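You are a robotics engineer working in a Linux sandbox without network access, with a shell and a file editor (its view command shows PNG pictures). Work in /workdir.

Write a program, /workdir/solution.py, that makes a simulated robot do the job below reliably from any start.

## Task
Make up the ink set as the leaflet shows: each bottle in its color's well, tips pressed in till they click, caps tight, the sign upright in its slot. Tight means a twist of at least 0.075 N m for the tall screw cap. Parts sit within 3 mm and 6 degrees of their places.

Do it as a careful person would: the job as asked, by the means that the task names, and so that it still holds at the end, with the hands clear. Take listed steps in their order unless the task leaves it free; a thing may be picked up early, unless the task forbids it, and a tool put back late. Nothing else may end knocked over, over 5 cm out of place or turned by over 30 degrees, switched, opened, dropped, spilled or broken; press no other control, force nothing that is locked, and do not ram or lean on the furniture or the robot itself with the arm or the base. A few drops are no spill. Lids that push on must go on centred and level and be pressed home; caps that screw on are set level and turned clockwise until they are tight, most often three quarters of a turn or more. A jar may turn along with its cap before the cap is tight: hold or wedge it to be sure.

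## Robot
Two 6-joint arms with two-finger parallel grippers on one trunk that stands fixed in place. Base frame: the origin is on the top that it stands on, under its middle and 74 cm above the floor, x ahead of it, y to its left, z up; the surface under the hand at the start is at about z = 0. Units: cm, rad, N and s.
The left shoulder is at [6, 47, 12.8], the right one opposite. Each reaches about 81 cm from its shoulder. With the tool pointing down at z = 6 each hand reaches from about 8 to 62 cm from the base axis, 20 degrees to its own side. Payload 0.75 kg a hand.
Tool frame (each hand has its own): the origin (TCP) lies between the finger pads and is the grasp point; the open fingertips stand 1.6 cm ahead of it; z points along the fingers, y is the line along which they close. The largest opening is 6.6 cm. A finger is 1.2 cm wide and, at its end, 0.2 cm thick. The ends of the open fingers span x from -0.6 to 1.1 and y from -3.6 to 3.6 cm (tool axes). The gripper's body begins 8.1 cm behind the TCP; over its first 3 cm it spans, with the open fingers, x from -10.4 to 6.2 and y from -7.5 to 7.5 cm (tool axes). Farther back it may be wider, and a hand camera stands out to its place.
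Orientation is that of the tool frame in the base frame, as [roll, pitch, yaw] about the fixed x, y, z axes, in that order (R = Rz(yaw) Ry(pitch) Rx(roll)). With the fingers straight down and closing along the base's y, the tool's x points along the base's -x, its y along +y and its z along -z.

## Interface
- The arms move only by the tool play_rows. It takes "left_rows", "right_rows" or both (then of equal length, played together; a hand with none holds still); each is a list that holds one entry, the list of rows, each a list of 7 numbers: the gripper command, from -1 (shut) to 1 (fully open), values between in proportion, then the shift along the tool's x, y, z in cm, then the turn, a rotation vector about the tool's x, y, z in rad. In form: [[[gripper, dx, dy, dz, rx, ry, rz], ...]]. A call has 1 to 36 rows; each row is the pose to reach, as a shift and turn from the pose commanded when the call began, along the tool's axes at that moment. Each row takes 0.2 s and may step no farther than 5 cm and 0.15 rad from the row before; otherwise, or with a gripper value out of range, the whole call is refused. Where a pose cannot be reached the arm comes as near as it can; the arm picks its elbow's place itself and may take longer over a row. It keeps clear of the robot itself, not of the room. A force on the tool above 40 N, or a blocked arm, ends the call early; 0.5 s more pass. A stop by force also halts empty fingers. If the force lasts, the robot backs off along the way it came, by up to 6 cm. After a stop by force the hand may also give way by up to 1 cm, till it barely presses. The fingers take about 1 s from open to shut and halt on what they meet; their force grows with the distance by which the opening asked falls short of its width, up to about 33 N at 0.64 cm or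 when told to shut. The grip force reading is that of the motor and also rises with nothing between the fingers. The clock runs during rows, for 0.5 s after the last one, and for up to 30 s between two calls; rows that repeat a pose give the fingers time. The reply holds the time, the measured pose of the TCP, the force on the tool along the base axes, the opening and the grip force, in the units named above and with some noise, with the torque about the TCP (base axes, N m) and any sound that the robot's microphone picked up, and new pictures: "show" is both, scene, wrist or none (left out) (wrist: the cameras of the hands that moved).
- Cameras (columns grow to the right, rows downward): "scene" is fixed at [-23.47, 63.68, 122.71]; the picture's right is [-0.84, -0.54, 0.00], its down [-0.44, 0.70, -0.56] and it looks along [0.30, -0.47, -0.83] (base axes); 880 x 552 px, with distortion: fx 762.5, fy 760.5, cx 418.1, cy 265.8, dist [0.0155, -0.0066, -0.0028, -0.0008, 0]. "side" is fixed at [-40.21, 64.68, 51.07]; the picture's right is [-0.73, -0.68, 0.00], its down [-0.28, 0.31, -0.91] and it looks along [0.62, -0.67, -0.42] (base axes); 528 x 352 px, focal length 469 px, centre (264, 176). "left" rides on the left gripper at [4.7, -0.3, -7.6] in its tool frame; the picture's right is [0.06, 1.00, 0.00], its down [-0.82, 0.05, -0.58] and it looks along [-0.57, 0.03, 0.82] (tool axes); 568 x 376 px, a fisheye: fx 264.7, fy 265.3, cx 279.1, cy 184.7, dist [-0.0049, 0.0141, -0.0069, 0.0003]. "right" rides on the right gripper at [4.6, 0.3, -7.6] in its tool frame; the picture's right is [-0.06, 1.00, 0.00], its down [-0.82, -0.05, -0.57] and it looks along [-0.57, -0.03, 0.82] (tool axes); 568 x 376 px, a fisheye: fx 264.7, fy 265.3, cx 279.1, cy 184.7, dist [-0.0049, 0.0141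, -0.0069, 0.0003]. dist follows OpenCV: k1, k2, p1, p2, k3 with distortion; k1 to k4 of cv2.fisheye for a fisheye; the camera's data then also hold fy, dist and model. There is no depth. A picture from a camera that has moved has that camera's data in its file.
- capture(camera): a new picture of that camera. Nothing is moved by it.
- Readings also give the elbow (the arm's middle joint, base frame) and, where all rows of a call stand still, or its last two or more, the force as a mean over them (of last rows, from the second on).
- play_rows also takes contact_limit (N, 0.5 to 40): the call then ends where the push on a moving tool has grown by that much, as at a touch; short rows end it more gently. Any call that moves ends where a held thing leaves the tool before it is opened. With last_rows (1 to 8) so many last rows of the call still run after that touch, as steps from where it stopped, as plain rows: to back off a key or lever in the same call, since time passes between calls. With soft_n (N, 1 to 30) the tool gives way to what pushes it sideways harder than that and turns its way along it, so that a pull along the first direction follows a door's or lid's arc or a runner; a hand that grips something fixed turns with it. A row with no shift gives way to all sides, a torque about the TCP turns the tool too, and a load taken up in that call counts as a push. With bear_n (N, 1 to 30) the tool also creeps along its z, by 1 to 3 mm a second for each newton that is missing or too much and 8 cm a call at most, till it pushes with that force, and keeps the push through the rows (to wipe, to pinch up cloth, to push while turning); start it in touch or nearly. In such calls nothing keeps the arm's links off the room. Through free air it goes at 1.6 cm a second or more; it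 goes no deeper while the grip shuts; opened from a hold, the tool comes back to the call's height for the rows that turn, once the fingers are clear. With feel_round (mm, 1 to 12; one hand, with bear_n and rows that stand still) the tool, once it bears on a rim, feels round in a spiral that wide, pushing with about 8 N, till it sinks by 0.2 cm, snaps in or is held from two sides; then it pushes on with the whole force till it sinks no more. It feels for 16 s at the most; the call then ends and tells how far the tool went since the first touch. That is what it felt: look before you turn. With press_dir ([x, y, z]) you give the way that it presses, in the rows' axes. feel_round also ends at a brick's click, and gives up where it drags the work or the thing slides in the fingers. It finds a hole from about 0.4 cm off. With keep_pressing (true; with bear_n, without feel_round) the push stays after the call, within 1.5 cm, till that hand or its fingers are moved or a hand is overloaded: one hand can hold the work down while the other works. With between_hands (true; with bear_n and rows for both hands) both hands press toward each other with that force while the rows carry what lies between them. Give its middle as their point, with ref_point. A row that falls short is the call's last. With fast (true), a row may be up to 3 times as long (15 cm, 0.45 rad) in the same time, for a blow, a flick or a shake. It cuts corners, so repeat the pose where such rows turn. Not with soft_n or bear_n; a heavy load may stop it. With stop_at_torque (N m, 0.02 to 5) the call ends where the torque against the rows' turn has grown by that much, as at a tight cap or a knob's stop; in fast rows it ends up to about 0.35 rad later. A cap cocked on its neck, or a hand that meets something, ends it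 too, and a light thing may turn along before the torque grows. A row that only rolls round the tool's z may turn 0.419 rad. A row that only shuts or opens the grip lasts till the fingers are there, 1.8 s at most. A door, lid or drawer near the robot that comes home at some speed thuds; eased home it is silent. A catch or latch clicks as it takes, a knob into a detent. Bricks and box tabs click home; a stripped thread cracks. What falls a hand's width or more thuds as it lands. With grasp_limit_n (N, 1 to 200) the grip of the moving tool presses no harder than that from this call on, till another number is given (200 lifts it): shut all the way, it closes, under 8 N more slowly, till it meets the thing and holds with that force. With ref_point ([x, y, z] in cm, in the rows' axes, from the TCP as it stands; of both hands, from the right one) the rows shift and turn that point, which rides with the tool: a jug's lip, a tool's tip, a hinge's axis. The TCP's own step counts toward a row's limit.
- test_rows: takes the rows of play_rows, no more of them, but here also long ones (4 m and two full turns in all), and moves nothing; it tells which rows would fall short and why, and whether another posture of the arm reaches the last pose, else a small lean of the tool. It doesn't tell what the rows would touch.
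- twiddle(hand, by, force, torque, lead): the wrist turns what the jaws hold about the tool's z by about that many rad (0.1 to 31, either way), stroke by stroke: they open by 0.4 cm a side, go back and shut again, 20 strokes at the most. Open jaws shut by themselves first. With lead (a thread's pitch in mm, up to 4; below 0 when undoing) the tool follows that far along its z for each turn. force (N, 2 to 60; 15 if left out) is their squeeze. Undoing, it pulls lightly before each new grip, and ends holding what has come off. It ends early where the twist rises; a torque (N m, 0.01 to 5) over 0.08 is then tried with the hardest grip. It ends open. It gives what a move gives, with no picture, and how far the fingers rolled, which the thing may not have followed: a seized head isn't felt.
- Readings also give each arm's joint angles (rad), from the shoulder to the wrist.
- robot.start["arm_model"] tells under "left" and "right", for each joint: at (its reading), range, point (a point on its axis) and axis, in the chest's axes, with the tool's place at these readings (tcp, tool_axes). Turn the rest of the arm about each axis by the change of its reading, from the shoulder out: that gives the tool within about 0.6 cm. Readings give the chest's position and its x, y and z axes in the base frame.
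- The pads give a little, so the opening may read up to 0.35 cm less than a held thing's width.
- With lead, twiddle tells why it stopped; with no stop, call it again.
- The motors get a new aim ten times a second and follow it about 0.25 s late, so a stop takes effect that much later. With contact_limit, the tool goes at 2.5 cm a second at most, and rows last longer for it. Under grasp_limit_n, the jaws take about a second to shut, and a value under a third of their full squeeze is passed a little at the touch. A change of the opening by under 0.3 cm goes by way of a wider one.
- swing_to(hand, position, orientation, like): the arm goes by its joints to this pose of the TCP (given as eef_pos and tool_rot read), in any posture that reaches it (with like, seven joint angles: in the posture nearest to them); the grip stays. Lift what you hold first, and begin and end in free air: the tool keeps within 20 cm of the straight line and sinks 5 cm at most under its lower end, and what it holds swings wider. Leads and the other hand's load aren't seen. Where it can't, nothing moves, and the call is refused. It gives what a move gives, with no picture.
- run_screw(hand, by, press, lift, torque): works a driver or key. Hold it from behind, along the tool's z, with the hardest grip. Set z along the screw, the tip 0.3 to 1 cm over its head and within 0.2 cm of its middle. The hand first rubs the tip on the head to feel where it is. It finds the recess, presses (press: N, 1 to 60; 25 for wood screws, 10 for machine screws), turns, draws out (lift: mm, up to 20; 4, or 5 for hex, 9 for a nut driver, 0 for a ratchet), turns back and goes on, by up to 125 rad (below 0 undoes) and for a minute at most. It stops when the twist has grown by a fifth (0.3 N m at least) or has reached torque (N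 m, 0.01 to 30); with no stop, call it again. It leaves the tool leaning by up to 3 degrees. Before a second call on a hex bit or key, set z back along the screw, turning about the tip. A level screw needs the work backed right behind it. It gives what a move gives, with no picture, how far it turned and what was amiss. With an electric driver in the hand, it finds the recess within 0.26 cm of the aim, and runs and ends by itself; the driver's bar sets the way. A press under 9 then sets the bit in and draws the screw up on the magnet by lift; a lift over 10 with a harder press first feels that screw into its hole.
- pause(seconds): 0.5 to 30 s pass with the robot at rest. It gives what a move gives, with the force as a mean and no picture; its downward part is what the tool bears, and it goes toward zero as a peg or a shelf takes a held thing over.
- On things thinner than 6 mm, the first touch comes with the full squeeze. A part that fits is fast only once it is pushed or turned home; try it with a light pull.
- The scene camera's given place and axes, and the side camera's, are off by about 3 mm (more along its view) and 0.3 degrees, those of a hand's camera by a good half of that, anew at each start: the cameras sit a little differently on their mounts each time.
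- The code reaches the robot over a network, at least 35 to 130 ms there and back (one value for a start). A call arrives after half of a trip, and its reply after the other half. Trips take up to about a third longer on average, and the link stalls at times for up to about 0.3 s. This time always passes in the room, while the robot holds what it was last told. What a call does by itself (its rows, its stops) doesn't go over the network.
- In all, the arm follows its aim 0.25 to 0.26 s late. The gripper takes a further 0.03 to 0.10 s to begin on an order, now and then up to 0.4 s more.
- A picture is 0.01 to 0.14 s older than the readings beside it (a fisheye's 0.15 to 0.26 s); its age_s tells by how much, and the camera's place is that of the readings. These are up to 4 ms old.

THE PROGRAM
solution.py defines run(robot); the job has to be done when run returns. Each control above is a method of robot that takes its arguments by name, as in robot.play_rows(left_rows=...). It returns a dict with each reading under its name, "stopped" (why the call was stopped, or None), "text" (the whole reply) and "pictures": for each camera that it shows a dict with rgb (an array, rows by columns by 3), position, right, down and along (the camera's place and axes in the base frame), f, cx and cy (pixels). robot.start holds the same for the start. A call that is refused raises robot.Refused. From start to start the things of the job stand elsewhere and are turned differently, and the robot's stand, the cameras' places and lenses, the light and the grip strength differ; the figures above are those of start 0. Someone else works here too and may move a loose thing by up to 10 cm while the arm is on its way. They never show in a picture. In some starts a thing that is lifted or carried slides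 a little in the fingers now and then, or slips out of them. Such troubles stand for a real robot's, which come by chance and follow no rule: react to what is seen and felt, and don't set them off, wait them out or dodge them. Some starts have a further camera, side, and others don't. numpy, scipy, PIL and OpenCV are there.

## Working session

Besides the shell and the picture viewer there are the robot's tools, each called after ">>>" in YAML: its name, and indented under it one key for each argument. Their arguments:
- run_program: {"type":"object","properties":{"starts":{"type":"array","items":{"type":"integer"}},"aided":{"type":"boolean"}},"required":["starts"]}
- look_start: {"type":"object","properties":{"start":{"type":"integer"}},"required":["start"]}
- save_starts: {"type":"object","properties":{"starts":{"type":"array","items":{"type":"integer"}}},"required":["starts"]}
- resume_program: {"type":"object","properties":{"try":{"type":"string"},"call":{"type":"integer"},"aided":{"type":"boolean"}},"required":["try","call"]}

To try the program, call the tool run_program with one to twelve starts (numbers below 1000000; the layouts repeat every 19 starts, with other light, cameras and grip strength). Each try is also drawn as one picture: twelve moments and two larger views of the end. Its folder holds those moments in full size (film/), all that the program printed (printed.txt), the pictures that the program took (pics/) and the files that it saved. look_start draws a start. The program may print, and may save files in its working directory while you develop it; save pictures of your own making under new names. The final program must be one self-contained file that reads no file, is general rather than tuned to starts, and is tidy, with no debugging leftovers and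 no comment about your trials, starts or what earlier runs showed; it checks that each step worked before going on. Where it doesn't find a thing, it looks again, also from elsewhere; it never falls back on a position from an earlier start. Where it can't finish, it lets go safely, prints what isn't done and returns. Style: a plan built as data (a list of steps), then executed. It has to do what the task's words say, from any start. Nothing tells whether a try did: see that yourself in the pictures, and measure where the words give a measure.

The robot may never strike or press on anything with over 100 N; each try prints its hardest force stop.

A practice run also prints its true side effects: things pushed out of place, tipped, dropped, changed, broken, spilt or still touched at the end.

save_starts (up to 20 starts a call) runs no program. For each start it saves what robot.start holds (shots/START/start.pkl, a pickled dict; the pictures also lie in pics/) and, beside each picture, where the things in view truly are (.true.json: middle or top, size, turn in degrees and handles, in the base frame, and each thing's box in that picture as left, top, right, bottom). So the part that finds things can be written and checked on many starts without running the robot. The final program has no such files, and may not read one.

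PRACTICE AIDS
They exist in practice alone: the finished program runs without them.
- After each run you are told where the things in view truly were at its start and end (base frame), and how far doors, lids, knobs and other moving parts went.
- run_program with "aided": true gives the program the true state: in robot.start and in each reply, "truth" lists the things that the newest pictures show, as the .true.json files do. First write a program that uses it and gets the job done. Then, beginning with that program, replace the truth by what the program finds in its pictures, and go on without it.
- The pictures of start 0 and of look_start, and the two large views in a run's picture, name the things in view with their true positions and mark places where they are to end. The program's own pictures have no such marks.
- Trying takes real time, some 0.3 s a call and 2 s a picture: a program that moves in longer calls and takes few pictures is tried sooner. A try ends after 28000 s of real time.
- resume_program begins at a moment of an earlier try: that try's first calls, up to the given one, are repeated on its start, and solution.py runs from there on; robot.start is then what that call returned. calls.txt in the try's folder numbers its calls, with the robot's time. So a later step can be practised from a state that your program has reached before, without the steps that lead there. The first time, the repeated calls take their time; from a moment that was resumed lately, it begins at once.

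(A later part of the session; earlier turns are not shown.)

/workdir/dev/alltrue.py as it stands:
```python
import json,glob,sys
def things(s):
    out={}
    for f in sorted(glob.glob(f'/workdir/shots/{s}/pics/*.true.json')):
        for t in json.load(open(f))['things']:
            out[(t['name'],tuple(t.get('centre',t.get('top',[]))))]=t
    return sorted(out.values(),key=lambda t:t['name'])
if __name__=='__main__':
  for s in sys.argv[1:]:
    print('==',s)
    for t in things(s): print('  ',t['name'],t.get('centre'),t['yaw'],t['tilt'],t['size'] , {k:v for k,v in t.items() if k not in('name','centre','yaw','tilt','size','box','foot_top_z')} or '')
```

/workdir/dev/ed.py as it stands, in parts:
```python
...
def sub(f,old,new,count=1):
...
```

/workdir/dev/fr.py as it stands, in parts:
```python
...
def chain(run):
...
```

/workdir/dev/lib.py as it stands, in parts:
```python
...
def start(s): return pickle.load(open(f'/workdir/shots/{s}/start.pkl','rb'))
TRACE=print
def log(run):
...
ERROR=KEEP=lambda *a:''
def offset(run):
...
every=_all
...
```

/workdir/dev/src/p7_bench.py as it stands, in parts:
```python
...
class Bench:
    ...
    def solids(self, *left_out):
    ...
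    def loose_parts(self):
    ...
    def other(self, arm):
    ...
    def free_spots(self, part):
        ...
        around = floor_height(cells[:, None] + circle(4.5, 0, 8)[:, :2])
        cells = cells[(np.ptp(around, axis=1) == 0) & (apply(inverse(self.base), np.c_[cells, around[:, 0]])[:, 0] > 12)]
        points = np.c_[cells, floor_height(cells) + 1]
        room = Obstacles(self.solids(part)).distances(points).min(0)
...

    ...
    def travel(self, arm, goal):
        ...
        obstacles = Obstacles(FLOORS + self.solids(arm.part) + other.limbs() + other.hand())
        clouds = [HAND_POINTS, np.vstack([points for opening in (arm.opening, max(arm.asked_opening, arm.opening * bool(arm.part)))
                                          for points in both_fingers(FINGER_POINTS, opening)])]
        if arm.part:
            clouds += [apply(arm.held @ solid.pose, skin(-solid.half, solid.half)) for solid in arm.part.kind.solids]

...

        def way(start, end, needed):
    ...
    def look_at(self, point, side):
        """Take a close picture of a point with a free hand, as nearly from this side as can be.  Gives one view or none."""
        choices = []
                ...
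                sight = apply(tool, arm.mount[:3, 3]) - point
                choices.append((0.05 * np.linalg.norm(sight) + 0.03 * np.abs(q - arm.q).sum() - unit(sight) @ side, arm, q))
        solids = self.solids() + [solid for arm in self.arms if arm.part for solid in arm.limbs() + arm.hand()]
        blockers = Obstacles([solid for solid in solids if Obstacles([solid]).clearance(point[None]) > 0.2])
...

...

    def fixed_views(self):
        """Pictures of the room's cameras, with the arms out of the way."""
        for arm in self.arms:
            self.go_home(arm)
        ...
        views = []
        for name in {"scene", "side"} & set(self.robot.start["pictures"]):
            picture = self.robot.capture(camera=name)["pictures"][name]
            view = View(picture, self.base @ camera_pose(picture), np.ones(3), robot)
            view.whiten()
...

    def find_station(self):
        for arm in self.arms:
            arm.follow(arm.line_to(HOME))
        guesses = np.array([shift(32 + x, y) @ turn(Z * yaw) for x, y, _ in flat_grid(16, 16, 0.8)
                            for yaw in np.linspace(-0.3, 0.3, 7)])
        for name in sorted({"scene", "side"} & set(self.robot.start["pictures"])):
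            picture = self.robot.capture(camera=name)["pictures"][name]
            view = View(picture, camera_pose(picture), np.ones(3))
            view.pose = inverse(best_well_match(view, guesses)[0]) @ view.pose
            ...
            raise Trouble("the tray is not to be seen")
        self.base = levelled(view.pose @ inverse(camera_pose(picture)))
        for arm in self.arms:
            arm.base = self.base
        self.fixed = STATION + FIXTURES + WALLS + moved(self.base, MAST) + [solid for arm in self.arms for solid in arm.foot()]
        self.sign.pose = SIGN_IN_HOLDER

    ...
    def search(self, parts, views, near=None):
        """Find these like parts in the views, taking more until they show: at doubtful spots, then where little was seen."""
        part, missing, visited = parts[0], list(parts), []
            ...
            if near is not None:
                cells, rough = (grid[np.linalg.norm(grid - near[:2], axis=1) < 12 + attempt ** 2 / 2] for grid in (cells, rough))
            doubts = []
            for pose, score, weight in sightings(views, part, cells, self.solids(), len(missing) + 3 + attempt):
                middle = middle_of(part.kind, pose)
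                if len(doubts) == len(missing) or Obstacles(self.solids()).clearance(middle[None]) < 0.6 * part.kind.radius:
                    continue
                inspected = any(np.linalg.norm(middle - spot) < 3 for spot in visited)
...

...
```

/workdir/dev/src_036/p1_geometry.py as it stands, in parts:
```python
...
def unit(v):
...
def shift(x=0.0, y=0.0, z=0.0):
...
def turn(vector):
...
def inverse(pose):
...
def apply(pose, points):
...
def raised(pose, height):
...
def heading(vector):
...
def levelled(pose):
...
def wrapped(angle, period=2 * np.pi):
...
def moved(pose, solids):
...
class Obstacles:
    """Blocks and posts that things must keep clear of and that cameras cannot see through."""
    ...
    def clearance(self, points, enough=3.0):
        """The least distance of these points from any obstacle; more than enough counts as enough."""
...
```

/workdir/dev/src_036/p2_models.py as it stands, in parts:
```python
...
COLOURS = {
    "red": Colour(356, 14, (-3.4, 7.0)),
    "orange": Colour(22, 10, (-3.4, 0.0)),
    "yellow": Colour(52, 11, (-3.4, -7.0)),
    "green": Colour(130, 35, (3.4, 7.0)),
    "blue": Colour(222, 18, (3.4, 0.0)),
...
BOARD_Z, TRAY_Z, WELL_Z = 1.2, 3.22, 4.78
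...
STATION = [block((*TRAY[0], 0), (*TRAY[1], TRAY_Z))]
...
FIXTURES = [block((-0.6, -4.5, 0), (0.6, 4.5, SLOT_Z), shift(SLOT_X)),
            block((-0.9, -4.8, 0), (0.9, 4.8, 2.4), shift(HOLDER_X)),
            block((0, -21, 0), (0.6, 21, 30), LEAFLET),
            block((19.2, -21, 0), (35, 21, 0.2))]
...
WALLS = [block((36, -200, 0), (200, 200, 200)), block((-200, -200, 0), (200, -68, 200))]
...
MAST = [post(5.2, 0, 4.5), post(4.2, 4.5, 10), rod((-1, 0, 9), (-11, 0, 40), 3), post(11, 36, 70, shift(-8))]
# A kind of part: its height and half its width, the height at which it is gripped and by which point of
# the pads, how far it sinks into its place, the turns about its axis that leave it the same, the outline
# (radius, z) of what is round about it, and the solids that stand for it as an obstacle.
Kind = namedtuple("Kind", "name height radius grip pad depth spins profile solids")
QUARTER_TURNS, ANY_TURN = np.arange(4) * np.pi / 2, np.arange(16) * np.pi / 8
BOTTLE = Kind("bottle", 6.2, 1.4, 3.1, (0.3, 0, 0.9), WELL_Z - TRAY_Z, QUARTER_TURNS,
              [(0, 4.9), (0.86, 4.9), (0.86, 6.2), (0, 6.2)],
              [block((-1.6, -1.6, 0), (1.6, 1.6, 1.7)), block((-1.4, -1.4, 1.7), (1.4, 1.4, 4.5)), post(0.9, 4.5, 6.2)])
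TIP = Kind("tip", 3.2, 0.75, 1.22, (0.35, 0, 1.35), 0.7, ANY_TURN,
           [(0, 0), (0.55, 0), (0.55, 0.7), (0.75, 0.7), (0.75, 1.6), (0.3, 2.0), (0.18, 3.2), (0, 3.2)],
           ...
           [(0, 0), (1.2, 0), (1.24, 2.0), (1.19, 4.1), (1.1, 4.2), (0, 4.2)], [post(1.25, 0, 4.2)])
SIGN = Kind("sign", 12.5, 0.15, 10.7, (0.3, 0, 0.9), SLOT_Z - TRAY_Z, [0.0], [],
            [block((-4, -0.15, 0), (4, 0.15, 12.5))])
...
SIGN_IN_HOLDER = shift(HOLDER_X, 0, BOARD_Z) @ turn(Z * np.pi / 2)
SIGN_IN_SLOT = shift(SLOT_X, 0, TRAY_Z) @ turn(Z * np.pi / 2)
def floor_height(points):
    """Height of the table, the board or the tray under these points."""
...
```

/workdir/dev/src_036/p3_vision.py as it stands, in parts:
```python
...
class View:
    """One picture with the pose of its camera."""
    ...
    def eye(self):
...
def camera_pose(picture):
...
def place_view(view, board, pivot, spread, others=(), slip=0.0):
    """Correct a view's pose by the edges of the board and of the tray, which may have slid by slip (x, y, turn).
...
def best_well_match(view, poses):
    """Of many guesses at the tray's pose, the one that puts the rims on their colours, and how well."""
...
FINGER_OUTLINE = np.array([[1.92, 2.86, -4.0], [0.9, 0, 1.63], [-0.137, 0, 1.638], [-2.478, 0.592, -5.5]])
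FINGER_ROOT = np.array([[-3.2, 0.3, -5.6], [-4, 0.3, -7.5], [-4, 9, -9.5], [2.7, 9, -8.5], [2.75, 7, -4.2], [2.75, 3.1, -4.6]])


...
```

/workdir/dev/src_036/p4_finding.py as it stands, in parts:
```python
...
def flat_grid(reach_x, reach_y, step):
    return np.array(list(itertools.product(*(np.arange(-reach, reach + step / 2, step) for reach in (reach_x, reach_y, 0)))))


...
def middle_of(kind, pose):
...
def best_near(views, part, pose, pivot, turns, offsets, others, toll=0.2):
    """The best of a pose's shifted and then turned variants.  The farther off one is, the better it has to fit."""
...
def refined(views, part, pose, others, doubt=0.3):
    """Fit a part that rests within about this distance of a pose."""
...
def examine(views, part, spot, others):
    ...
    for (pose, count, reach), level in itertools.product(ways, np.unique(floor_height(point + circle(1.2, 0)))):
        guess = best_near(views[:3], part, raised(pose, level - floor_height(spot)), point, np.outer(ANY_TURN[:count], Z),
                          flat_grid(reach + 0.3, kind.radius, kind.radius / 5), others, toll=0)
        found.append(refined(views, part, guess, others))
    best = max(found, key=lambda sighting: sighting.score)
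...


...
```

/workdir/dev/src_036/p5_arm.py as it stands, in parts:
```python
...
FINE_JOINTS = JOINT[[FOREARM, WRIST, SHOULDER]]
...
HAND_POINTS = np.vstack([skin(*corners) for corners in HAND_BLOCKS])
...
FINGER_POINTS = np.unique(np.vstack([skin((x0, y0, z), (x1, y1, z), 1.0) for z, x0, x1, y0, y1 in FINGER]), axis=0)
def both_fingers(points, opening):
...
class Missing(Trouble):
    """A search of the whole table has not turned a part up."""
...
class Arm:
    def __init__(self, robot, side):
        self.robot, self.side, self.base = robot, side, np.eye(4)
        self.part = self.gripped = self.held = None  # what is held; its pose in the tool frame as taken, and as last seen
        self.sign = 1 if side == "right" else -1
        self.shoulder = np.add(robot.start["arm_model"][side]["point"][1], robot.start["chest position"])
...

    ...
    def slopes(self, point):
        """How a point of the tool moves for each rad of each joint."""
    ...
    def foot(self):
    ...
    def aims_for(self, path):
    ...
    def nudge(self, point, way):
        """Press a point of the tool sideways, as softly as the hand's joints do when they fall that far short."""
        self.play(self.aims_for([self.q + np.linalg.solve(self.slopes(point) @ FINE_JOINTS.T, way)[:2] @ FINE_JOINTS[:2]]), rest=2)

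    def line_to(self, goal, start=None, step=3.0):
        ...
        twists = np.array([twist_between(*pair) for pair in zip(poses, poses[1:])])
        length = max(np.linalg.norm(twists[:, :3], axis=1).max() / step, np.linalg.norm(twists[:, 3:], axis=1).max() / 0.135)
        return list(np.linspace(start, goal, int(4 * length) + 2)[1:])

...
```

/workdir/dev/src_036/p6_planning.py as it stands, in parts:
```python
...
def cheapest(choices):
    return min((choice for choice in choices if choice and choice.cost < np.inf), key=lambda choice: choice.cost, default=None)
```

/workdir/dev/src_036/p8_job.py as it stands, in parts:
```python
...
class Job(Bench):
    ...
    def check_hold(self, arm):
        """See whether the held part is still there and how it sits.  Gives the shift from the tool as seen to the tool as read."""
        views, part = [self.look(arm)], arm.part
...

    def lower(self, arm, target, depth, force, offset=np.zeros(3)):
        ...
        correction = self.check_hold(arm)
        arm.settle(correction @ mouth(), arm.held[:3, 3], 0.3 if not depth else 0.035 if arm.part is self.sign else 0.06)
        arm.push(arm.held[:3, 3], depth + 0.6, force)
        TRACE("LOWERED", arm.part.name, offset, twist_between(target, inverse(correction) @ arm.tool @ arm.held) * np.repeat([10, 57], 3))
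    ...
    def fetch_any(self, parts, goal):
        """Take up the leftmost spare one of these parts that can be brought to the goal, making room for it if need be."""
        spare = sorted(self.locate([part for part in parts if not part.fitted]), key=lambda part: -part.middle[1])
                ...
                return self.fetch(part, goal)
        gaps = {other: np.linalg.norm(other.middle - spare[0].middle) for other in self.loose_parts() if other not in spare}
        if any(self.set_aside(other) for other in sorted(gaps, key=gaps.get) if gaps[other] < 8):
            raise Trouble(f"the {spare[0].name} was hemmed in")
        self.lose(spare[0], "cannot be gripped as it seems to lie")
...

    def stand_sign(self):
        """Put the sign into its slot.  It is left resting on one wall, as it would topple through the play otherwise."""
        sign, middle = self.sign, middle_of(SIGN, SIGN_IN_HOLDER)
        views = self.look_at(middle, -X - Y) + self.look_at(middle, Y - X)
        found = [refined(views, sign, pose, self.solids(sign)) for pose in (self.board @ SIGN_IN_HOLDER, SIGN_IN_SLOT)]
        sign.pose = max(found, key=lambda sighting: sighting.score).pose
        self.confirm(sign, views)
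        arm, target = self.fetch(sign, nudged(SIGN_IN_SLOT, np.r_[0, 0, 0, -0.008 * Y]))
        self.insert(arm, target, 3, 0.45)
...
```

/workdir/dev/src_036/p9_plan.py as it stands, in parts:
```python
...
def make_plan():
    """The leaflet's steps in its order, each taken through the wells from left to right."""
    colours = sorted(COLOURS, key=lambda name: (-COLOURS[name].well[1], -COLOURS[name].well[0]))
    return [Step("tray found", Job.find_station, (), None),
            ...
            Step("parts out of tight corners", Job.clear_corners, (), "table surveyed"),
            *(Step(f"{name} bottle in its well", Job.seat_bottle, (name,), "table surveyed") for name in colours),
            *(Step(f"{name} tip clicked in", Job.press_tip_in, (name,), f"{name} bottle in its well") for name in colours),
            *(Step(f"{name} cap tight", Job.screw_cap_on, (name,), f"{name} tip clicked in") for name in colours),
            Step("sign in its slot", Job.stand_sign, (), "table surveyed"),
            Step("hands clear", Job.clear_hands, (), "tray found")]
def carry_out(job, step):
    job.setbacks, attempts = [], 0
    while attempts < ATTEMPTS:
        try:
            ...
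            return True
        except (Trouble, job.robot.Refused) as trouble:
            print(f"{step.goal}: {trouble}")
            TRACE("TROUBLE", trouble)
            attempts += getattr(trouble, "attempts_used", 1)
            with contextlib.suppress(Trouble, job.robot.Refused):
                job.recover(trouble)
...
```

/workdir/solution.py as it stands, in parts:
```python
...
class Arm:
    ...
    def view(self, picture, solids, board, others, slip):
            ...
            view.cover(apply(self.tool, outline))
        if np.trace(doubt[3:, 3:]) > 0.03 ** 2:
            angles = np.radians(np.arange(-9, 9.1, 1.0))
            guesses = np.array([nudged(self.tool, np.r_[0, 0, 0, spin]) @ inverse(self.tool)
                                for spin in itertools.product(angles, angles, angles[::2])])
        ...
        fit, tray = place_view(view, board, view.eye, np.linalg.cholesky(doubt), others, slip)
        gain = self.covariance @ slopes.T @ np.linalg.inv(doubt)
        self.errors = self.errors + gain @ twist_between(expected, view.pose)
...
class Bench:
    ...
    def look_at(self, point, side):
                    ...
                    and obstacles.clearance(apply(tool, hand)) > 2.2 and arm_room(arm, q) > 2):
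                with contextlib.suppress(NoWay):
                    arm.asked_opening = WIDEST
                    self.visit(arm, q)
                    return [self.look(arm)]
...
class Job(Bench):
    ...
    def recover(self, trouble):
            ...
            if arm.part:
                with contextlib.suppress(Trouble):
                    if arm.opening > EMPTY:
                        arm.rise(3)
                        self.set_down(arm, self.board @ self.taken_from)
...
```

```bash
cd /workdir/dev; cat > t30.py <<'E'
from lib import *
for d in sorted(glob.glob('/workdir/runs/036*'))[:5]:
    run=d.split('/')[-1];off=offset(run);H={c:[] for c in COLOURS};B={}
    for i,(n,kw,r) in enumerate(every(d+'/log.pkl')):
        T=r.get('truth') or []
        for t in T:
            if 'bottle' in t['name']: B[t['name'].split()[1]]=t['yaw']
        for t in T:
            c=t['centre']-off
            if 'cap' in t['name'] and 10<c[2]<11:
                for k,v in COLOURS.items():
                    if np.linalg.norm(c[:2]-v.well)<.5: H[k].append((round(c[2],1),t['yaw']-B[k]))
    print(run,[int(wrapped([y for z,y in h if z>10.6][-1]-[y for z,y in h if z<10.5][-1],360)) for h in H.values() if any(z<10.5 for z,y in h)])
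E
python t30.py; grep -h '  ! ' ../runs/036_start110/trace.txt | sed 's/^[^!]*//' | cut -c1-330 | sed 's/[0-9.-]\+/N/g' | sort | uniq -c | sort -rn | head; grep -h '  ! ' ../runs/036_start110/trace.txt | grep -i torque | head -3 | cut -c1-400
```

```text
036_start108 [81, -1, 0, 1]
036_start109 [-1, 0, -1, 78]
036_start110 [77, 73, 78, 76]
      8 ! play_rows {'stopped': 'stopped in row N (left hand): the torque grew by the amount asked; the commanded pose is now the measured one'}
      6 ! play_rows {'heard': 'snap'}
      4 ! play_rows {'stopped': 'stopped in row N (right hand): the torque grew by the amount asked; the commanded pose is now the measured one'}
[553 764s]   ! play_rows {'stopped': 'stopped in row 20 (left hand): the torque grew by the amount asked; the commanded pose is now the measured one'}
[554 765s]   ! play_rows {'stopped': 'stopped in row 4 (left hand): the torque grew by the amount asked; the commanded pose is now the measured one'}
[608 862s]   ! play_rows {'stopped': 'stopped in row 19 (left hand): the torque grew by the amount asked; the commanded pose is now the measured one'}Traceback (most recent call last):
  File "/workdir/dev/t30.py", line 13, in <module>
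    print(run,[int(wrapped([y for z,y in h if z>10.6][-1]-[y for z,y in h if z<10.5][-1],360)) for h in H.values() if any(z<10.5 for z,y in h)])
                           ~~~~~~~~~~~~~~~~~~~~~~~~~~^^^^
IndexError: list index out of range
```

```bash
cd /workdir/dev; cat > e25.py <<'E'
from ed import *
sub('p3','''[-4, 9, -9.5], [2.7, 9, -8.5], [2.75''','''[-4, 9, -9.5],
                        [2.7, 9, -8.5], [2.75''')
sub('p4','''    return np.array(list(itertools.product(*(np.arange(-reach, reach + step / 2, step) for reach in (reach_x, reach_y, 0)))))''',
'''    lines = [np.arange(-reach, reach + step / 2, step) for reach in (reach_x, reach_y, 0)]
    return np.array(list(itertools.product(*lines)))''')
sub('p4','''        guess = best_near(views[:3], part, raised(pose, level - floor_height(spot)), point, np.outer(ANY_TURN[:count], Z),
                          flat_grid(reach + 0.3, kind.radius, kind.radius / 5), others, toll=0)
''','''        pose = raised(pose, level - floor_height(spot))
        turns, offsets = np.outer(ANY_TURN[:count], Z), flat_grid(reach + 0.3, kind.radius, kind.radius / 5)
        guess = best_near(views[:3], part, pose, point, turns, offsets, others, toll=0)
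''')
sub('p5','''        self.part = self.gripped = self.held = None  # what is held; its pose in the tool frame as taken, and as last seen
''','''        self.part = None  # what the hand holds
        self.gripped = self.held = None  # its pose in the tool frame as it was taken, and as last seen
''')
sub('p5','''        self.play(self.aims_for([self.q + np.linalg.solve(self.slopes(point) @ FINE_JOINTS.T, way)[:2] @ FINE_JOINTS[:2]]), rest=2)
''','''        change = np.linalg.solve(self.slopes(point) @ FINE_JOINTS.T, way)[:2]
        self.play(self.aims_for([self.q + change @ FINE_JOINTS[:2]]), rest=2)
''')
sub('p5','''        length = max(np.linalg.norm(twists[:, :3], axis=1).max() / step, np.linalg.norm(twists[:, 3:], axis=1).max() / 0.135)
''','''        length = (np.linalg.norm(twists.reshape(-1, 2, 3), axis=2) / (step, 0.135)).max()
''')
sub('p6','''    return min((choice for choice in choices if choice and choice.cost < np.inf), key=lambda choice: choice.cost, default=None)
''','''    possible = [choice for choice in choices if choice and choice.cost < np.inf]
    return min(possible, key=lambda choice: choice.cost, default=None)
''')
sub('p7','''        cells = cells[(np.ptp(around, axis=1) == 0) & (apply(inverse(self.base), np.c_[cells, around[:, 0]])[:, 0] > 12)]
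''','''        ahead = apply(inverse(self.base), np.c_[cells, around[:, 0]])[:, 0]
        cells = cells[(np.ptp(around, axis=1) == 0) & (ahead > 12)]
''')
sub('p7','''        clouds = [HAND_POINTS, np.vstack([points for opening in (arm.opening, max(arm.asked_opening, arm.opening * bool(arm.part)))
                                          for points in both_fingers(FINGER_POINTS, opening)])]
''','''        openings = [arm.opening] if arm.part else [arm.opening, arm.asked_opening]
        clouds = [HAND_POINTS, np.vstack([points for gap in openings for points in both_fingers(FINGER_POINTS, gap)])]
''')
sub('p7','''"""Take a close picture of a point with a free hand, as nearly from this side as can be.  Gives one view or none."""''',
'''"""Have a free hand look closely at a point, as nearly from this side as can be.  Gives one view or none."""''')
sub('p7','''                choices.append((0.05 * np.linalg.norm(sight) + 0.03 * np.abs(q - arm.q).sum() - unit(sight) @ side, arm, q))
''','''                cost = 0.05 * np.linalg.norm(sight) + 0.03 * np.abs(q - arm.q).sum() - unit(sight) @ side
                choices.append((cost, arm, q))
''')
sub('p7','''        self.fixed = STATION + FIXTURES + WALLS + moved(self.base, MAST) + [solid for arm in self.arms for solid in arm.foot()]
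''','''        feet = [solid for arm in self.arms for solid in arm.foot()]
        self.fixed = STATION + FIXTURES + WALLS + moved(self.base, MAST) + feet
''')
sub('p7','''"""Find these like parts in the views, taking more until they show: at doubtful spots, then where little was seen."""''',
'''"""Find these like parts, taking more views until they show: of doubtful spots, then of those least seen."""''')
sub('p7','''                cells, rough = (grid[np.linalg.norm(grid - near[:2], axis=1) < 12 + attempt ** 2 / 2] for grid in (cells, rough))
''','''                radius = 12 + attempt ** 2 / 2
                cells, rough = (grid[np.linalg.norm(grid - near[:2], axis=1) < radius] for grid in (cells, rough))
''')
sub('p7','''                if len(doubts) == len(missing) or Obstacles(self.solids()).clearance(middle[None]) < 0.6 * part.kind.radius:
''','''                taken = Obstacles(self.solids()).clearance(middle[None]) < 0.6 * part.kind.radius
                if taken or len(doubts) == len(missing):
''')
sub('p8','''"""See whether the held part is still there and how it sits.  Gives the shift from the tool as seen to the tool as read."""''',
'''"""See whether the part is still held and how it sits.  Gives the shift from the tool as seen to as read."""''')
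sub('p8','''        arm.settle(correction @ mouth(), arm.held[:3, 3], 0.3 if not depth else 0.035 if arm.part is self.sign else 0.06)
''','''        arm.settle(correction @ mouth(), arm.held[:3, 3], arm.part.kind.play if depth else 0.3)
''')
sub('p2','''# the pads, how far it sinks into its place, the turns about its axis that leave it the same, the outline
# (radius, z) of what is round about it, and the solids that stand for it as an obstacle.
Kind = namedtuple("Kind", "name height radius grip pad depth spins profile solids")''','''# the pads, how far it sinks into its place and with how much play, the turns about its axis that leave it
# the same, the outline (radius, z) of what is round about it, and the solids that stand for it as an obstacle.
Kind = namedtuple("Kind", "name height radius grip pad depth play spins profile solids")''')
sub('p2','WELL_Z - TRAY_Z, QUARTER','WELL_Z - TRAY_Z, 0.06, QUARTER')
sub('p2','0.7, ANY_TURN','0.7, 0.06, ANY_TURN',0)
sub('p2','SLOT_Z - TRAY_Z, [0.0]','SLOT_Z - TRAY_Z, 0.035, [0.0]')
sub('p8','''"""Take up the leftmost spare one of these parts that can be brought to the goal, making room for it if need be."""''',
'''"""Take up the leftmost spare one of these parts that can be brought to the goal, making room if need be."""''')
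sub('p8','''        gaps = {other: np.linalg.norm(other.middle - spare[0].middle) for other in self.loose_parts() if other not in spare}
        if any(self.set_aside(other) for other in sorted(gaps, key=gaps.get) if gaps[other] < 8):
''','''        gaps = {other: np.linalg.norm(other.middle - spare[0].middle) for other in self.loose_parts()}
        neighbours = [other for other in sorted(gaps, key=gaps.get) if gaps[other] < 8 and other not in spare]
        if any(self.set_aside(other) for other in neighbours):
''')
sub('p8','''    def stand_sign(self):
        """Put the sign into its slot.  It is left resting on one wall, as it would topple through the play otherwise."""
        sign, middle = self.sign, middle_of(SIGN, SIGN_IN_HOLDER)
        views = self.look_at(middle, -X - Y) + self.look_at(middle, Y - X)
        found = [refined(views, sign, pose, self.solids(sign)) for pose in (self.board @ SIGN_IN_HOLDER, SIGN_IN_SLOT)]
        sign.pose = max(found, key=lambda sighting: sighting.score).pose
        self.confirm(sign, views)
''','''    def find_sign(self):
        """Look at the holder and the slot from more and more sides, until the sign shows in one of them."""
        sign, views, places = self.sign, [], (self.board @ SIGN_IN_HOLDER, SIGN_IN_SLOT)
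        for sides in ((-X - Y, Y - X), (-X, Z - X), (-Y, Y)):
            views += [view for side in sides for view in self.look_at(middle_of(SIGN, SIGN_IN_HOLDER), side)]
            best = max((refined(views, sign, pose, self.solids(sign)) for pose in places), key=lambda one: one.score)
            TRACE("sign", round(best.score, 2), round(best.weight), ERROR(sign, inverse(self.board) @ best.pose))
            if best.score > 0.4 * sign.sure:
                sign.pose = best.pose
                return sign
        raise Missing("the sign is not to be found")

    def stand_sign(self):
        """Put the sign into its slot and slide it up to one wall, so that it cannot topple through the play."""
        sign = self.find_sign()
''')
sub('p9','''            *(Step(f"{name} bottle in its well", Job.seat_bottle, (name,), "table surveyed") for name in colours),
            *(Step(f"{name} tip clicked in", Job.press_tip_in, (name,), f"{name} bottle in its well") for name in colours),
            *(Step(f"{name} cap tight", Job.screw_cap_on, (name,), f"{name} tip clicked in") for name in colours),
''','''            *(Step(f"{ink} bottle in its well", Job.seat_bottle, (ink,), "table surveyed") for ink in inks),
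            *(Step(f"{ink} tip clicked in", Job.press_tip_in, (ink,), f"{ink} bottle in its well") for ink in inks),
            *(Step(f"{ink} cap tight", Job.screw_cap_on, (ink,), f"{ink} tip clicked in") for ink in inks),
''')
sub('p9','    colours = sorted(','    inks = sorted(')
sub('p9','''    job.setbacks, attempts = [], 0
''','''    """Take a step, and take it again after trouble.  Tells whether it has worked."""
    troubles = Trouble, job.robot.Refused, ValueError  # the last is raised by a fit with nothing to go on
    job.setbacks, attempts = [], 0
''')
sub('p9','except (Trouble, job.robot.Refused) as','except troubles as')
sub('p9','suppress(Trouble, job.robot.Refused)','suppress(*troubles)')
sub('p9','TRACE("TROUBLE", trouble)','TRACE("TROUBLE", trouble, _tb.format_exc() if isinstance(trouble, ValueError) else "")')
sub('p7','''    def fixed_views(self):
        """Pictures of the room's cameras, with the arms out of the way."""
''','''    def room_pictures(self):
        for name in ("scene", "side"):
            if name in self.robot.start["pictures"]:
                yield self.robot.capture(camera=name)["pictures"][name]

    def fixed_views(self):
        """Views of the room's cameras, with the arms out of the way."""
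''')
sub('p7','''        for name in {"scene", "side"} & set(self.robot.start["pictures"]):
            picture = self.robot.capture(camera=name)["pictures"][name]
''','''        for picture in self.room_pictures():
''')
sub('p7','''    def find_station(self):
''','''    def find_station(self):
        """Find the tray by its coloured wells: in the room's cameras, or else in those of the hands."""
''')
sub('p7','''        for name in sorted({"scene", "side"} & set(self.robot.start["pictures"])):
            picture = self.robot.capture(camera=name)["pictures"][name]
''','''        hand_pictures = [self.robot.start["pictures"][arm.side] for arm in self.arms]
        for picture in itertools.chain(self.room_pictures(), hand_pictures):
''')
E
python e25.py; python build.py final; python lint.py; cat > t31.py <<'E'
from lib import *
guesses = np.array([shift(32 + x, y) @ turn(Z * yaw) for x, y, _ in flat_grid(16, 16, 0.8) for yaw in np.linspace(-0.3, 0.3, 7)])
S=sorted(int(x.split('/')[-1]) for x in glob.glob('/workdir/shots/*'));print(len(S))
for s in S[:14]:
    st=start(s);o=[]
    for n in ('scene','side','left','right'):
        if n not in st['pictures']: continue
        picture=st['pictures'][n];view = View(picture, camera_pose(picture), np.ones(3))
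        view.pose = inverse(best_well_match(view, guesses)[0]) @ view.pose
        fit, _ = place_view(view, np.eye(4), np.zeros(3), np.diag([0.8, 0.8, 0.3, 0.005, 0.005, 0.05]))
        e=inverse(levelled(view.pose @ inverse(camera_pose(picture))))
        o.append(f"{n} {fit.share:.2f} {np.linalg.norm(e[:3,3]-offset(f'start{s}')):.1f}cm {np.degrees(heading(e[:,0])):.0f}deg")
    print(s,' | '.join(o))
E
python t31.py
```

```text
1823 lines
unused def run
unused attempts_used 858
unused attempts_used 864
long 0 triple blank 0
19
0 scene 0.77 0.2cm 0deg | side 0.37 0.2cm 0deg | left 0.72 0.9cm 1deg | right 0.37 3.0cm 4deg
1 scene 0.65 0.4cm -0deg | side 0.53 0.3cm -0deg | left 0.61 1.3cm -0deg | right 0.65 1.3cm -3deg
2 scene 0.64 0.0cm -0deg | side 0.35 0.9cm 0deg | left 0.55 2.5cm -7deg | right 0.77 1.7cm 1deg
3 scene 0.65 0.6cm -0deg | side 0.43 0.2cm 0deg | left 0.72 1.5cm -1deg | right 0.61 1.4cm -1deg
4 scene 0.47 0.5cm 0deg | side 0.40 0.7cm 0deg | left 0.57 3.2cm 5deg | right 0.40 1.6cm -0deg
5 scene 0.59 0.2cm 0deg | side 0.38 0.3cm 0deg | left 0.69 0.7cm 1deg | right 0.33 2.0cm -2deg
6 scene 0.69 0.8cm 0deg | side 0.40 0.5cm -0deg | left 0.69 2.3cm 5deg | right 0.55 1.3cm -1deg
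7 scene 0.60 0.6cm -0deg | side 0.34 0.5cm 0deg | left 0.47 2.4cm -0deg | right 0.50 3.3cm 0deg
8 scene 0.73 0.5cm 0deg | side 0.44 0.4cm -0deg | left 0.60 1.3cm -2deg | right 0.49 2.3cm 4deg
9 scene 0.69 1.2cm 0deg | side 0.37 1.3cm -0deg | left 0.70 1.2cm -1deg | right 0.69 0.8cm -1deg
10 scene 0.79 0.3cm 0deg | side 0.34 0.6cm 0deg | left 0.28 2.3cm 1deg | right 0.52 1.8cm -0deg
11 scene 0.51 0.2cm 0deg | side 0.48 0.5cm -0deg | left 0.63 1.7cm 1deg | right 0.59 1.5cm -1deg
12 scene 0.55 0.8cm -0deg | side 0.49 0.4cm 0deg | left 0.74 1.2cm 5deg | right 0.64 1.9cm -1deg
13 scene 0.62 0.5cm 0deg | side 0.50 0.7cm 0deg | left 0.58 1.2cm -0deg | right 0.00 22.6cm -17deg
```

```bash
cd /workdir/dev; cat > x_fall.py <<'E'

_fs=Job.find_station
def _find(self):
    self.room_pictures=lambda:[];_fs(self);del self.room_pictures
Job.find_station=_find
E
python build.py 'only=red b|red t' most=3 secs=1200 x_fall.py
```

```text
1938 lines
```

>>> run_program:
  starts: [2,4]
  aided: true

```text
start 2: the program ran to its end; ended at 1075 s after 244 calls; force stops 0; side effects: none; picture: runs/039_start2/film.png
truly, at the start (base frame, cm): square red bottle middle [30.8, 22.0, 4.3], turned 106.0 degrees; square orange bottle middle [5.9, 26.2, 3.1], turned -32.0 degrees; square yellow bottle middle [19.4, 39.2, 3.1], turned 119.0 degrees; square green bottle middle [12.9, 31.6, 4.3], turned -64.0 degrees; square blue bottle middle [27.4, 36.1, 4.3], turned 91.0 degrees; square purple bottle middle [31.4, 40.7, 3.1], turned -156.0 degrees; rainbow sign middle [38.7, 5.0, 7.5], turned -90.0 degrees; dropper tip middle [36.4, -7.5, 2.8], turned 88.0 degrees; tall screw cap middle [19.5, -29.8, 1.2], turned -2.0 degrees; dropper tip middle [35.6, -28.2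, 1.6], turned -105.0 degrees; tall screw cap middle [45.5, -19.6, 1.2], turned 80.0 degrees; dropper tip middle [4.0, -25.7, 0.8], turned 91.0 degrees; tall screw cap middle [35.1, -14.8, 3.3], turned -41.0 degrees; dropper tip middle [10.2, 5.6, 2.8], turned -17.0 degrees; tall screw cap middle [5.3, -18.8, 2.1], turned -75.0 degrees; dropper tip middle [13.1, -5.2, 2.8], turned -145.0 degrees
truly, at the end (base frame, cm): square red bottle middle [21.0, 12.0, 6.3], turned 89.0 degrees; square orange bottle middle [5.9, 26.2, 3.1], turned -32.0 degrees; square yellow bottle middle [19.4, 39.2, 3.1], turned 119.0 degrees; square green bottle middle [12.9, 31.6, 4.3], turned -64.0 degrees; square blue bottle middle [27.4, 36.1, 4.3], turned 91.0 degrees; square purple bottle middle [31.4, 40.7, 3.1], turned -156.0 degrees; rainbow sign middle [38.7, 5.0, 7.5], turned -90.0 degrees; dropper tip middle [36.4, -7.5, 2.8], turned 88.0 degrees; tall screw cap middle [19.5, -29.8, 1.2], turned -2.0 degrees; dropper tip middle [35.6, -28.2, 1.6], turned -105.0 degrees; tall screw cap middle [45.5, -19.6, 1.2], turned 80.0 degrees; dropper tip middle [4.0, -25.7, 0.8], turned 91.0 degrees; tall screw cap middle [35.1, -14.8, 3.3], turned -41.0 degrees; dropper tip middle [10.2, 5.6, 2.8], turned -17.0 degrees; tall screw cap middle [5.3, -18.8, 2.1], turned -75.0 degrees; dropper tip middle [13.1, -5.2, 2.8], turned -145.0 degrees
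ABORTED
real 1227 cpu 415 calls 244

start 4: the program ran to its end; ended at 1049 s after 223 calls; force stops 0; side effects: none; picture: runs/039_start4/film.png
truly, at the start (base frame, cm): square red bottle middle [21.0, 9.9, 4.3], turned -4.0 degrees; square orange bottle middle [46.2, 13.0, 4.3], turned -145.0 degrees; square yellow bottle middle [29.8, 15.0, 4.3], turned -109.0 degrees; square green bottle middle [21.2, 1.1, 4.3], turned -33.0 degrees; square blue bottle middle [24.7, 29.9, 3.1], turned -66.0 degrees; square purple bottle middle [36.3, 18.1, 4.3], turned -134.0 degrees; rainbow sign middle [48.7, -5.0, 7.5], turned -90.0 degrees; dropper tip middle [15.9, -36.8, 1.6], turned 62.0 degrees; tall screw cap middle [19.2, -13.7, 3.3], turned 149.0 degrees; dropper tip middle [49.7, -31.2, 2.8], turned -1.0 degrees; tall screw cap middle [44.0, -42.6, 2.1], turned 84.0 degrees; dropper tip middle [21.1, -7.8, 2.8], turned -51.0 degrees; tall screw cap middle [14.4, -21.9, 1.2], turned -89.0 degrees; dropper tip middle [20.0, -4.6, 2.8], turned -95.0 degrees; tall screw cap middle [16.7, -27.8, 2.1], turned -33.0 degrees; dropper tip middle [39.0, -34.8, 2.8], turned -90.0 degrees
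truly, at the end (base frame, cm): square red bottle middle [21.0, 9.9, 4.3], turned -4.0 degrees; square orange bottle middle [46.2, 13.0, 4.3], turned -145.0 degrees; square yellow bottle middle [29.8, 15.0, 4.3], turned -109.0 degrees; square green bottle middle [21.2, 1.1, 4.3], turned -33.0 degrees; square blue bottle middle [24.7, 29.9, 3.1], turned -66.0 degrees; square purple bottle middle [36.3, 18.1, 4.3], turned -134.0 degrees; rainbow sign middle [48.7, -4.9, 7.5], turned -90.0 degrees; dropper tip middle [15.9, -36.8, 1.6], turned 62.0 degrees; tall screw cap middle [19.2, -13.7, 3.3], turned 149.0 degrees; dropper tip middle [49.7, -31.2, 2.8], turned -1.0 degrees; tall screw cap middle [44.0, -42.6, 2.1], turned 84.0 degrees; dropper tip middle [21.1, -7.8, 2.8], turned -51.0 degrees; tall screw cap middle [14.4, -21.9, 1.2], turned -89.0 degrees; dropper tip middle [20.0, -4.6, 2.8], turned -95.0 degrees; tall screw cap middle [16.7, -27.8, 2.1], turned -33.0 degrees; dropper tip middle [39.0, -34.8, 2.8], turned -90.0 degrees
ABORTED
real 1226 cpu 451 calls 223
```

```bash
cd /workdir/dev; grep -h " view" ../runs/039_start4/trace.txt | cut -c1-70 | head -12; cat > e26.py <<'E'
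from ed import *
sub('p7','''        self.base = levelled(view.pose @ inverse(camera_pose(picture)))
''','''        tray = levelled(camera_pose(picture) @ inverse(view.pose))
        self.base = inverse(shift(*tray[:3, 3]) if view.fisheye else tray)  # a hand's own heading is not known yet
''')
E
python e26.py; python build.py 'only=red b|red t' most=3 secs=600 x_fall.py
```

```text
[4 12s]   view left 374 0.73 [ 0.01  0.   -0.01  0.1   0.01  0.04] [ 3
[6 17s]   view left 322 0.69 [ 0.03 -0.01  0.02  0.13 -0.01  0.03] [ 0
[8 22s]   view left 353 0.7 [ 0.02 -0.04 -0.02 -0.04 -0.1   0.02] [-0.
[10 26s]   view left 105 0.61 [-0.03 -0.01  0.02 -0.05  0.08 -0.09] [-
[12 33s]   view left 37 0.93 [-0.   -0.02  0.   -0.02 -0.01 -0.1 ] [-0
[14 36s]   view left 111 0.58 [-0.03  0.02 -0.03  0.13  0.1  -0.08] [-
[16 40s]   view left 259 0.45 [-0.04  0.01 -0.04  0.09  0.08 -0.05] [-
[19 48s]   view right 47 0.1 [-0.05 -0.13 -0.09 -0.52  0.11 -0.37] [-1
[21 53s]   view right 28 0.06 [ 0.02 -0.02  0.01 -0.05 -0.04 -0.03] [ 
[23 58s]   view right 34 0.07 [-0.01  0.02  0.02  0.07  0.03  0.  ] [0
[25 62s]   view right 59 0.29 [-0.   -0.   -0.   -0.02  0.    0.01] [-
[27 68s]   view right 5 0.06 [ 0.   -0.    0.   -0.01 -0.01 -0.  ] [ 0
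1939 lines
```

>>> run_program:
  starts: [4]
  aided: true

```text
start 4: the program ran to its end; ended at 245 s after 105 calls; force stops 0; side effects: none; picture: runs/040_start4/film.png
truly, at the start (base frame, cm): square red bottle middle [21.0, 9.9, 4.3], turned -4.0 degrees; square orange bottle middle [46.2, 13.0, 4.3], turned -145.0 degrees; square yellow bottle middle [29.8, 15.0, 4.3], turned -109.0 degrees; square green bottle middle [21.2, 1.1, 4.3], turned -33.0 degrees; square blue bottle middle [24.7, 29.9, 3.1], turned -66.0 degrees; square purple bottle middle [36.3, 18.1, 4.3], turned -134.0 degrees; rainbow sign middle [48.7, -5.0, 7.5], turned -90.0 degrees; dropper tip middle [15.9, -36.8, 1.6], turned 62.0 degrees; tall screw cap middle [19.2, -13.7, 3.3], turned 149.0 degrees; dropper tip middle [49.7, -31.2, 2.8], turned -1.0 degrees; tall screw cap middle [44.0, -42.6, 2.1], turned 84.0 degrees; dropper tip middle [21.1, -7.8, 2.8], turned -51.0 degrees; tall screw cap middle [14.4, -21.9, 1.2], turned -89.0 degrees; dropper tip middle [20.0, -4.6, 2.8], turned -95.0 degrees; tall screw cap middle [16.7, -27.8, 2.1], turned -33.0 degrees; dropper tip middle [39.0, -34.8, 2.8], turned -90.0 degrees
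truly, at the end (base frame, cm): square red bottle middle [31.0, 2.1, 6.3], turned 0.0 degrees; square orange bottle middle [46.2, 13.0, 4.3], turned -145.0 degrees; square yellow bottle middle [29.8, 15.0, 4.3], turned -109.0 degrees; square green bottle middle [21.2, 1.1, 4.3], turned -33.0 degrees; square blue bottle middle [24.7, 29.9, 3.1], turned -66.0 degrees; square purple bottle middle [36.3, 18.1, 4.3], turned -134.0 degrees; rainbow sign middle [48.7, -5.0, 7.5], turned -90.0 degrees; dropper tip middle [15.9, -36.8, 1.6], turned 62.0 degrees; tall screw cap middle [19.2, -13.7, 3.3], turned 149.0 degrees; dropper tip middle [49.7, -31.2, 2.8], turned -1.0 degrees; tall screw cap middle [44.0, -42.6, 2.1], turned 84.0 degrees; dropper tip middle [21.1, -7.8, 2.8], turned -51.0 degrees; tall screw cap middle [14.4, -21.9, 1.2], turned -89.0 degrees; dropper tip middle [31.0, 2.0, 10.3], turned -72.0 degrees; tall screw cap middle [16.7, -27.8, 2.1], turned -33.0 degrees; dropper tip middle [39.0, -34.8, 2.8], turned -90.0 degrees
real 291 cpu 86 calls 105
```

```bash
cd /workdir/dev; cat > t32.py <<'E'
import glob,re,numpy as np
seen=set();R=[];low=[]
for d in sorted(glob.glob('/workdir/runs/0[2-9]*')):
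    s=d.split('start')[1]
    if int(d.split('/')[-1][:3])in(39,40) or int(d.split('/')[-1][:3])<25: continue
    try: L=open(d+'/trace.txt').read()
    except: continue
    if 'station' not in L or s in seen: continue
    seen.add(s)
    for side in('left','right'):
        M=re.findall(r'view '+side+r' (\d+) (\S+) \[(.*?)\] \[(.*?)\]',L)
        for k,m in enumerate(M[:3]):
            e=np.array(m[3].split(),float);R.append((k,float(m[1]),np.abs(e[3:]).max(),np.linalg.norm(e[:3]),s,side))
        low+=[(float(m[1]),int(m[0]),s) for m in M if float(m[1])<.3]
for k in range(3):
    A=[r for r in R if r[0]==k];print(k,len(A),'share',sorted(r[1] for r in A)[:5],'deg',[float(x) for x in sorted(r[2] for r in A)[-6:]],'cm',np.round(sorted(r[3] for r in A)[-4:],1))
print(len(low),sorted(low)[:20])
E
python t32.py
```

```text
0 66 share [0.68, 0.69, 0.7, 0.7, 0.71] deg [5.51, 5.79, 6.96, 7.66, 7.73, 7.74] cm [1.5 1.5 1.6 1.7]
1 66 share [0.63, 0.63, 0.64, 0.64, 0.65] deg [0.35, 0.37, 0.38, 0.4, 0.41, 0.46] cm [0.1 0.1 0.2 0.2]
2 66 share [0.66, 0.67, 0.68, 0.69, 0.7] deg [0.41, 0.46, 0.48, 0.5, 0.52, 0.55] cm [0.1 0.1 0.1 0.2]
319 [(0.0, 0, '10'), (0.0, 0, '10'), (0.0, 0, '10'), (0.0, 0, '10'), (0.0, 0, '10'), (0.0, 0, '10'), (0.0, 0, '10'), (0.0, 0, '10'), (0.0, 0, '10'), (0.0, 0, '10'), (0.0, 0, '101'), (0.0, 0, '103'), (0.0, 0, '103'), (0.0, 0, '103'), (0.0, 0, '103'), (0.0, 0, '103'), (0.0, 0, '104'), (0.0, 0, '104'), (0.0, 0, '104'), (0.0, 0, '106')]
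```

```bash
cd /workdir/dev; cat > e27.py <<'E'
from ed import *
sub('p5','''        if np.trace(doubt[3:, 3:]) > 0.03 ** 2:
            angles = np.radians(np.arange(-9, 9.1, 1.0))
''','''        is_first = np.trace(doubt[3:, 3:]) > 0.03 ** 2
        if is_first:
            angles = np.radians(np.arange(-12, 12.1, 1.0))
''')
sub('p5','''        gain = self.covariance @ slopes.T''','''        if is_first and (fit.share < 0.4 or fit.found < 120):
            raise Trouble(f"the {self.side} camera does not show the tray")
        gain = self.covariance @ slopes.T''')
sub('p7','''                        with contextlib.suppress(NoWay):
                            self.visit(arm, q)
                            views.append''','''                        with contextlib.suppress(Trouble):
                            self.visit(arm, q)
                            views.append''')
E
python e27.py; python build.py most=8 secs=3200; mkdir -p /tmp/x_start1 && cd /tmp/x_start1 && python /workdir/solution.py && echo ok; df -h /workdir | tail -1; du -sh /workdir/runs
```

```text
1937 lines
ok
/dev/vda        252G  9.8G   72G  12% /
7.3G	/workdir/runs
```

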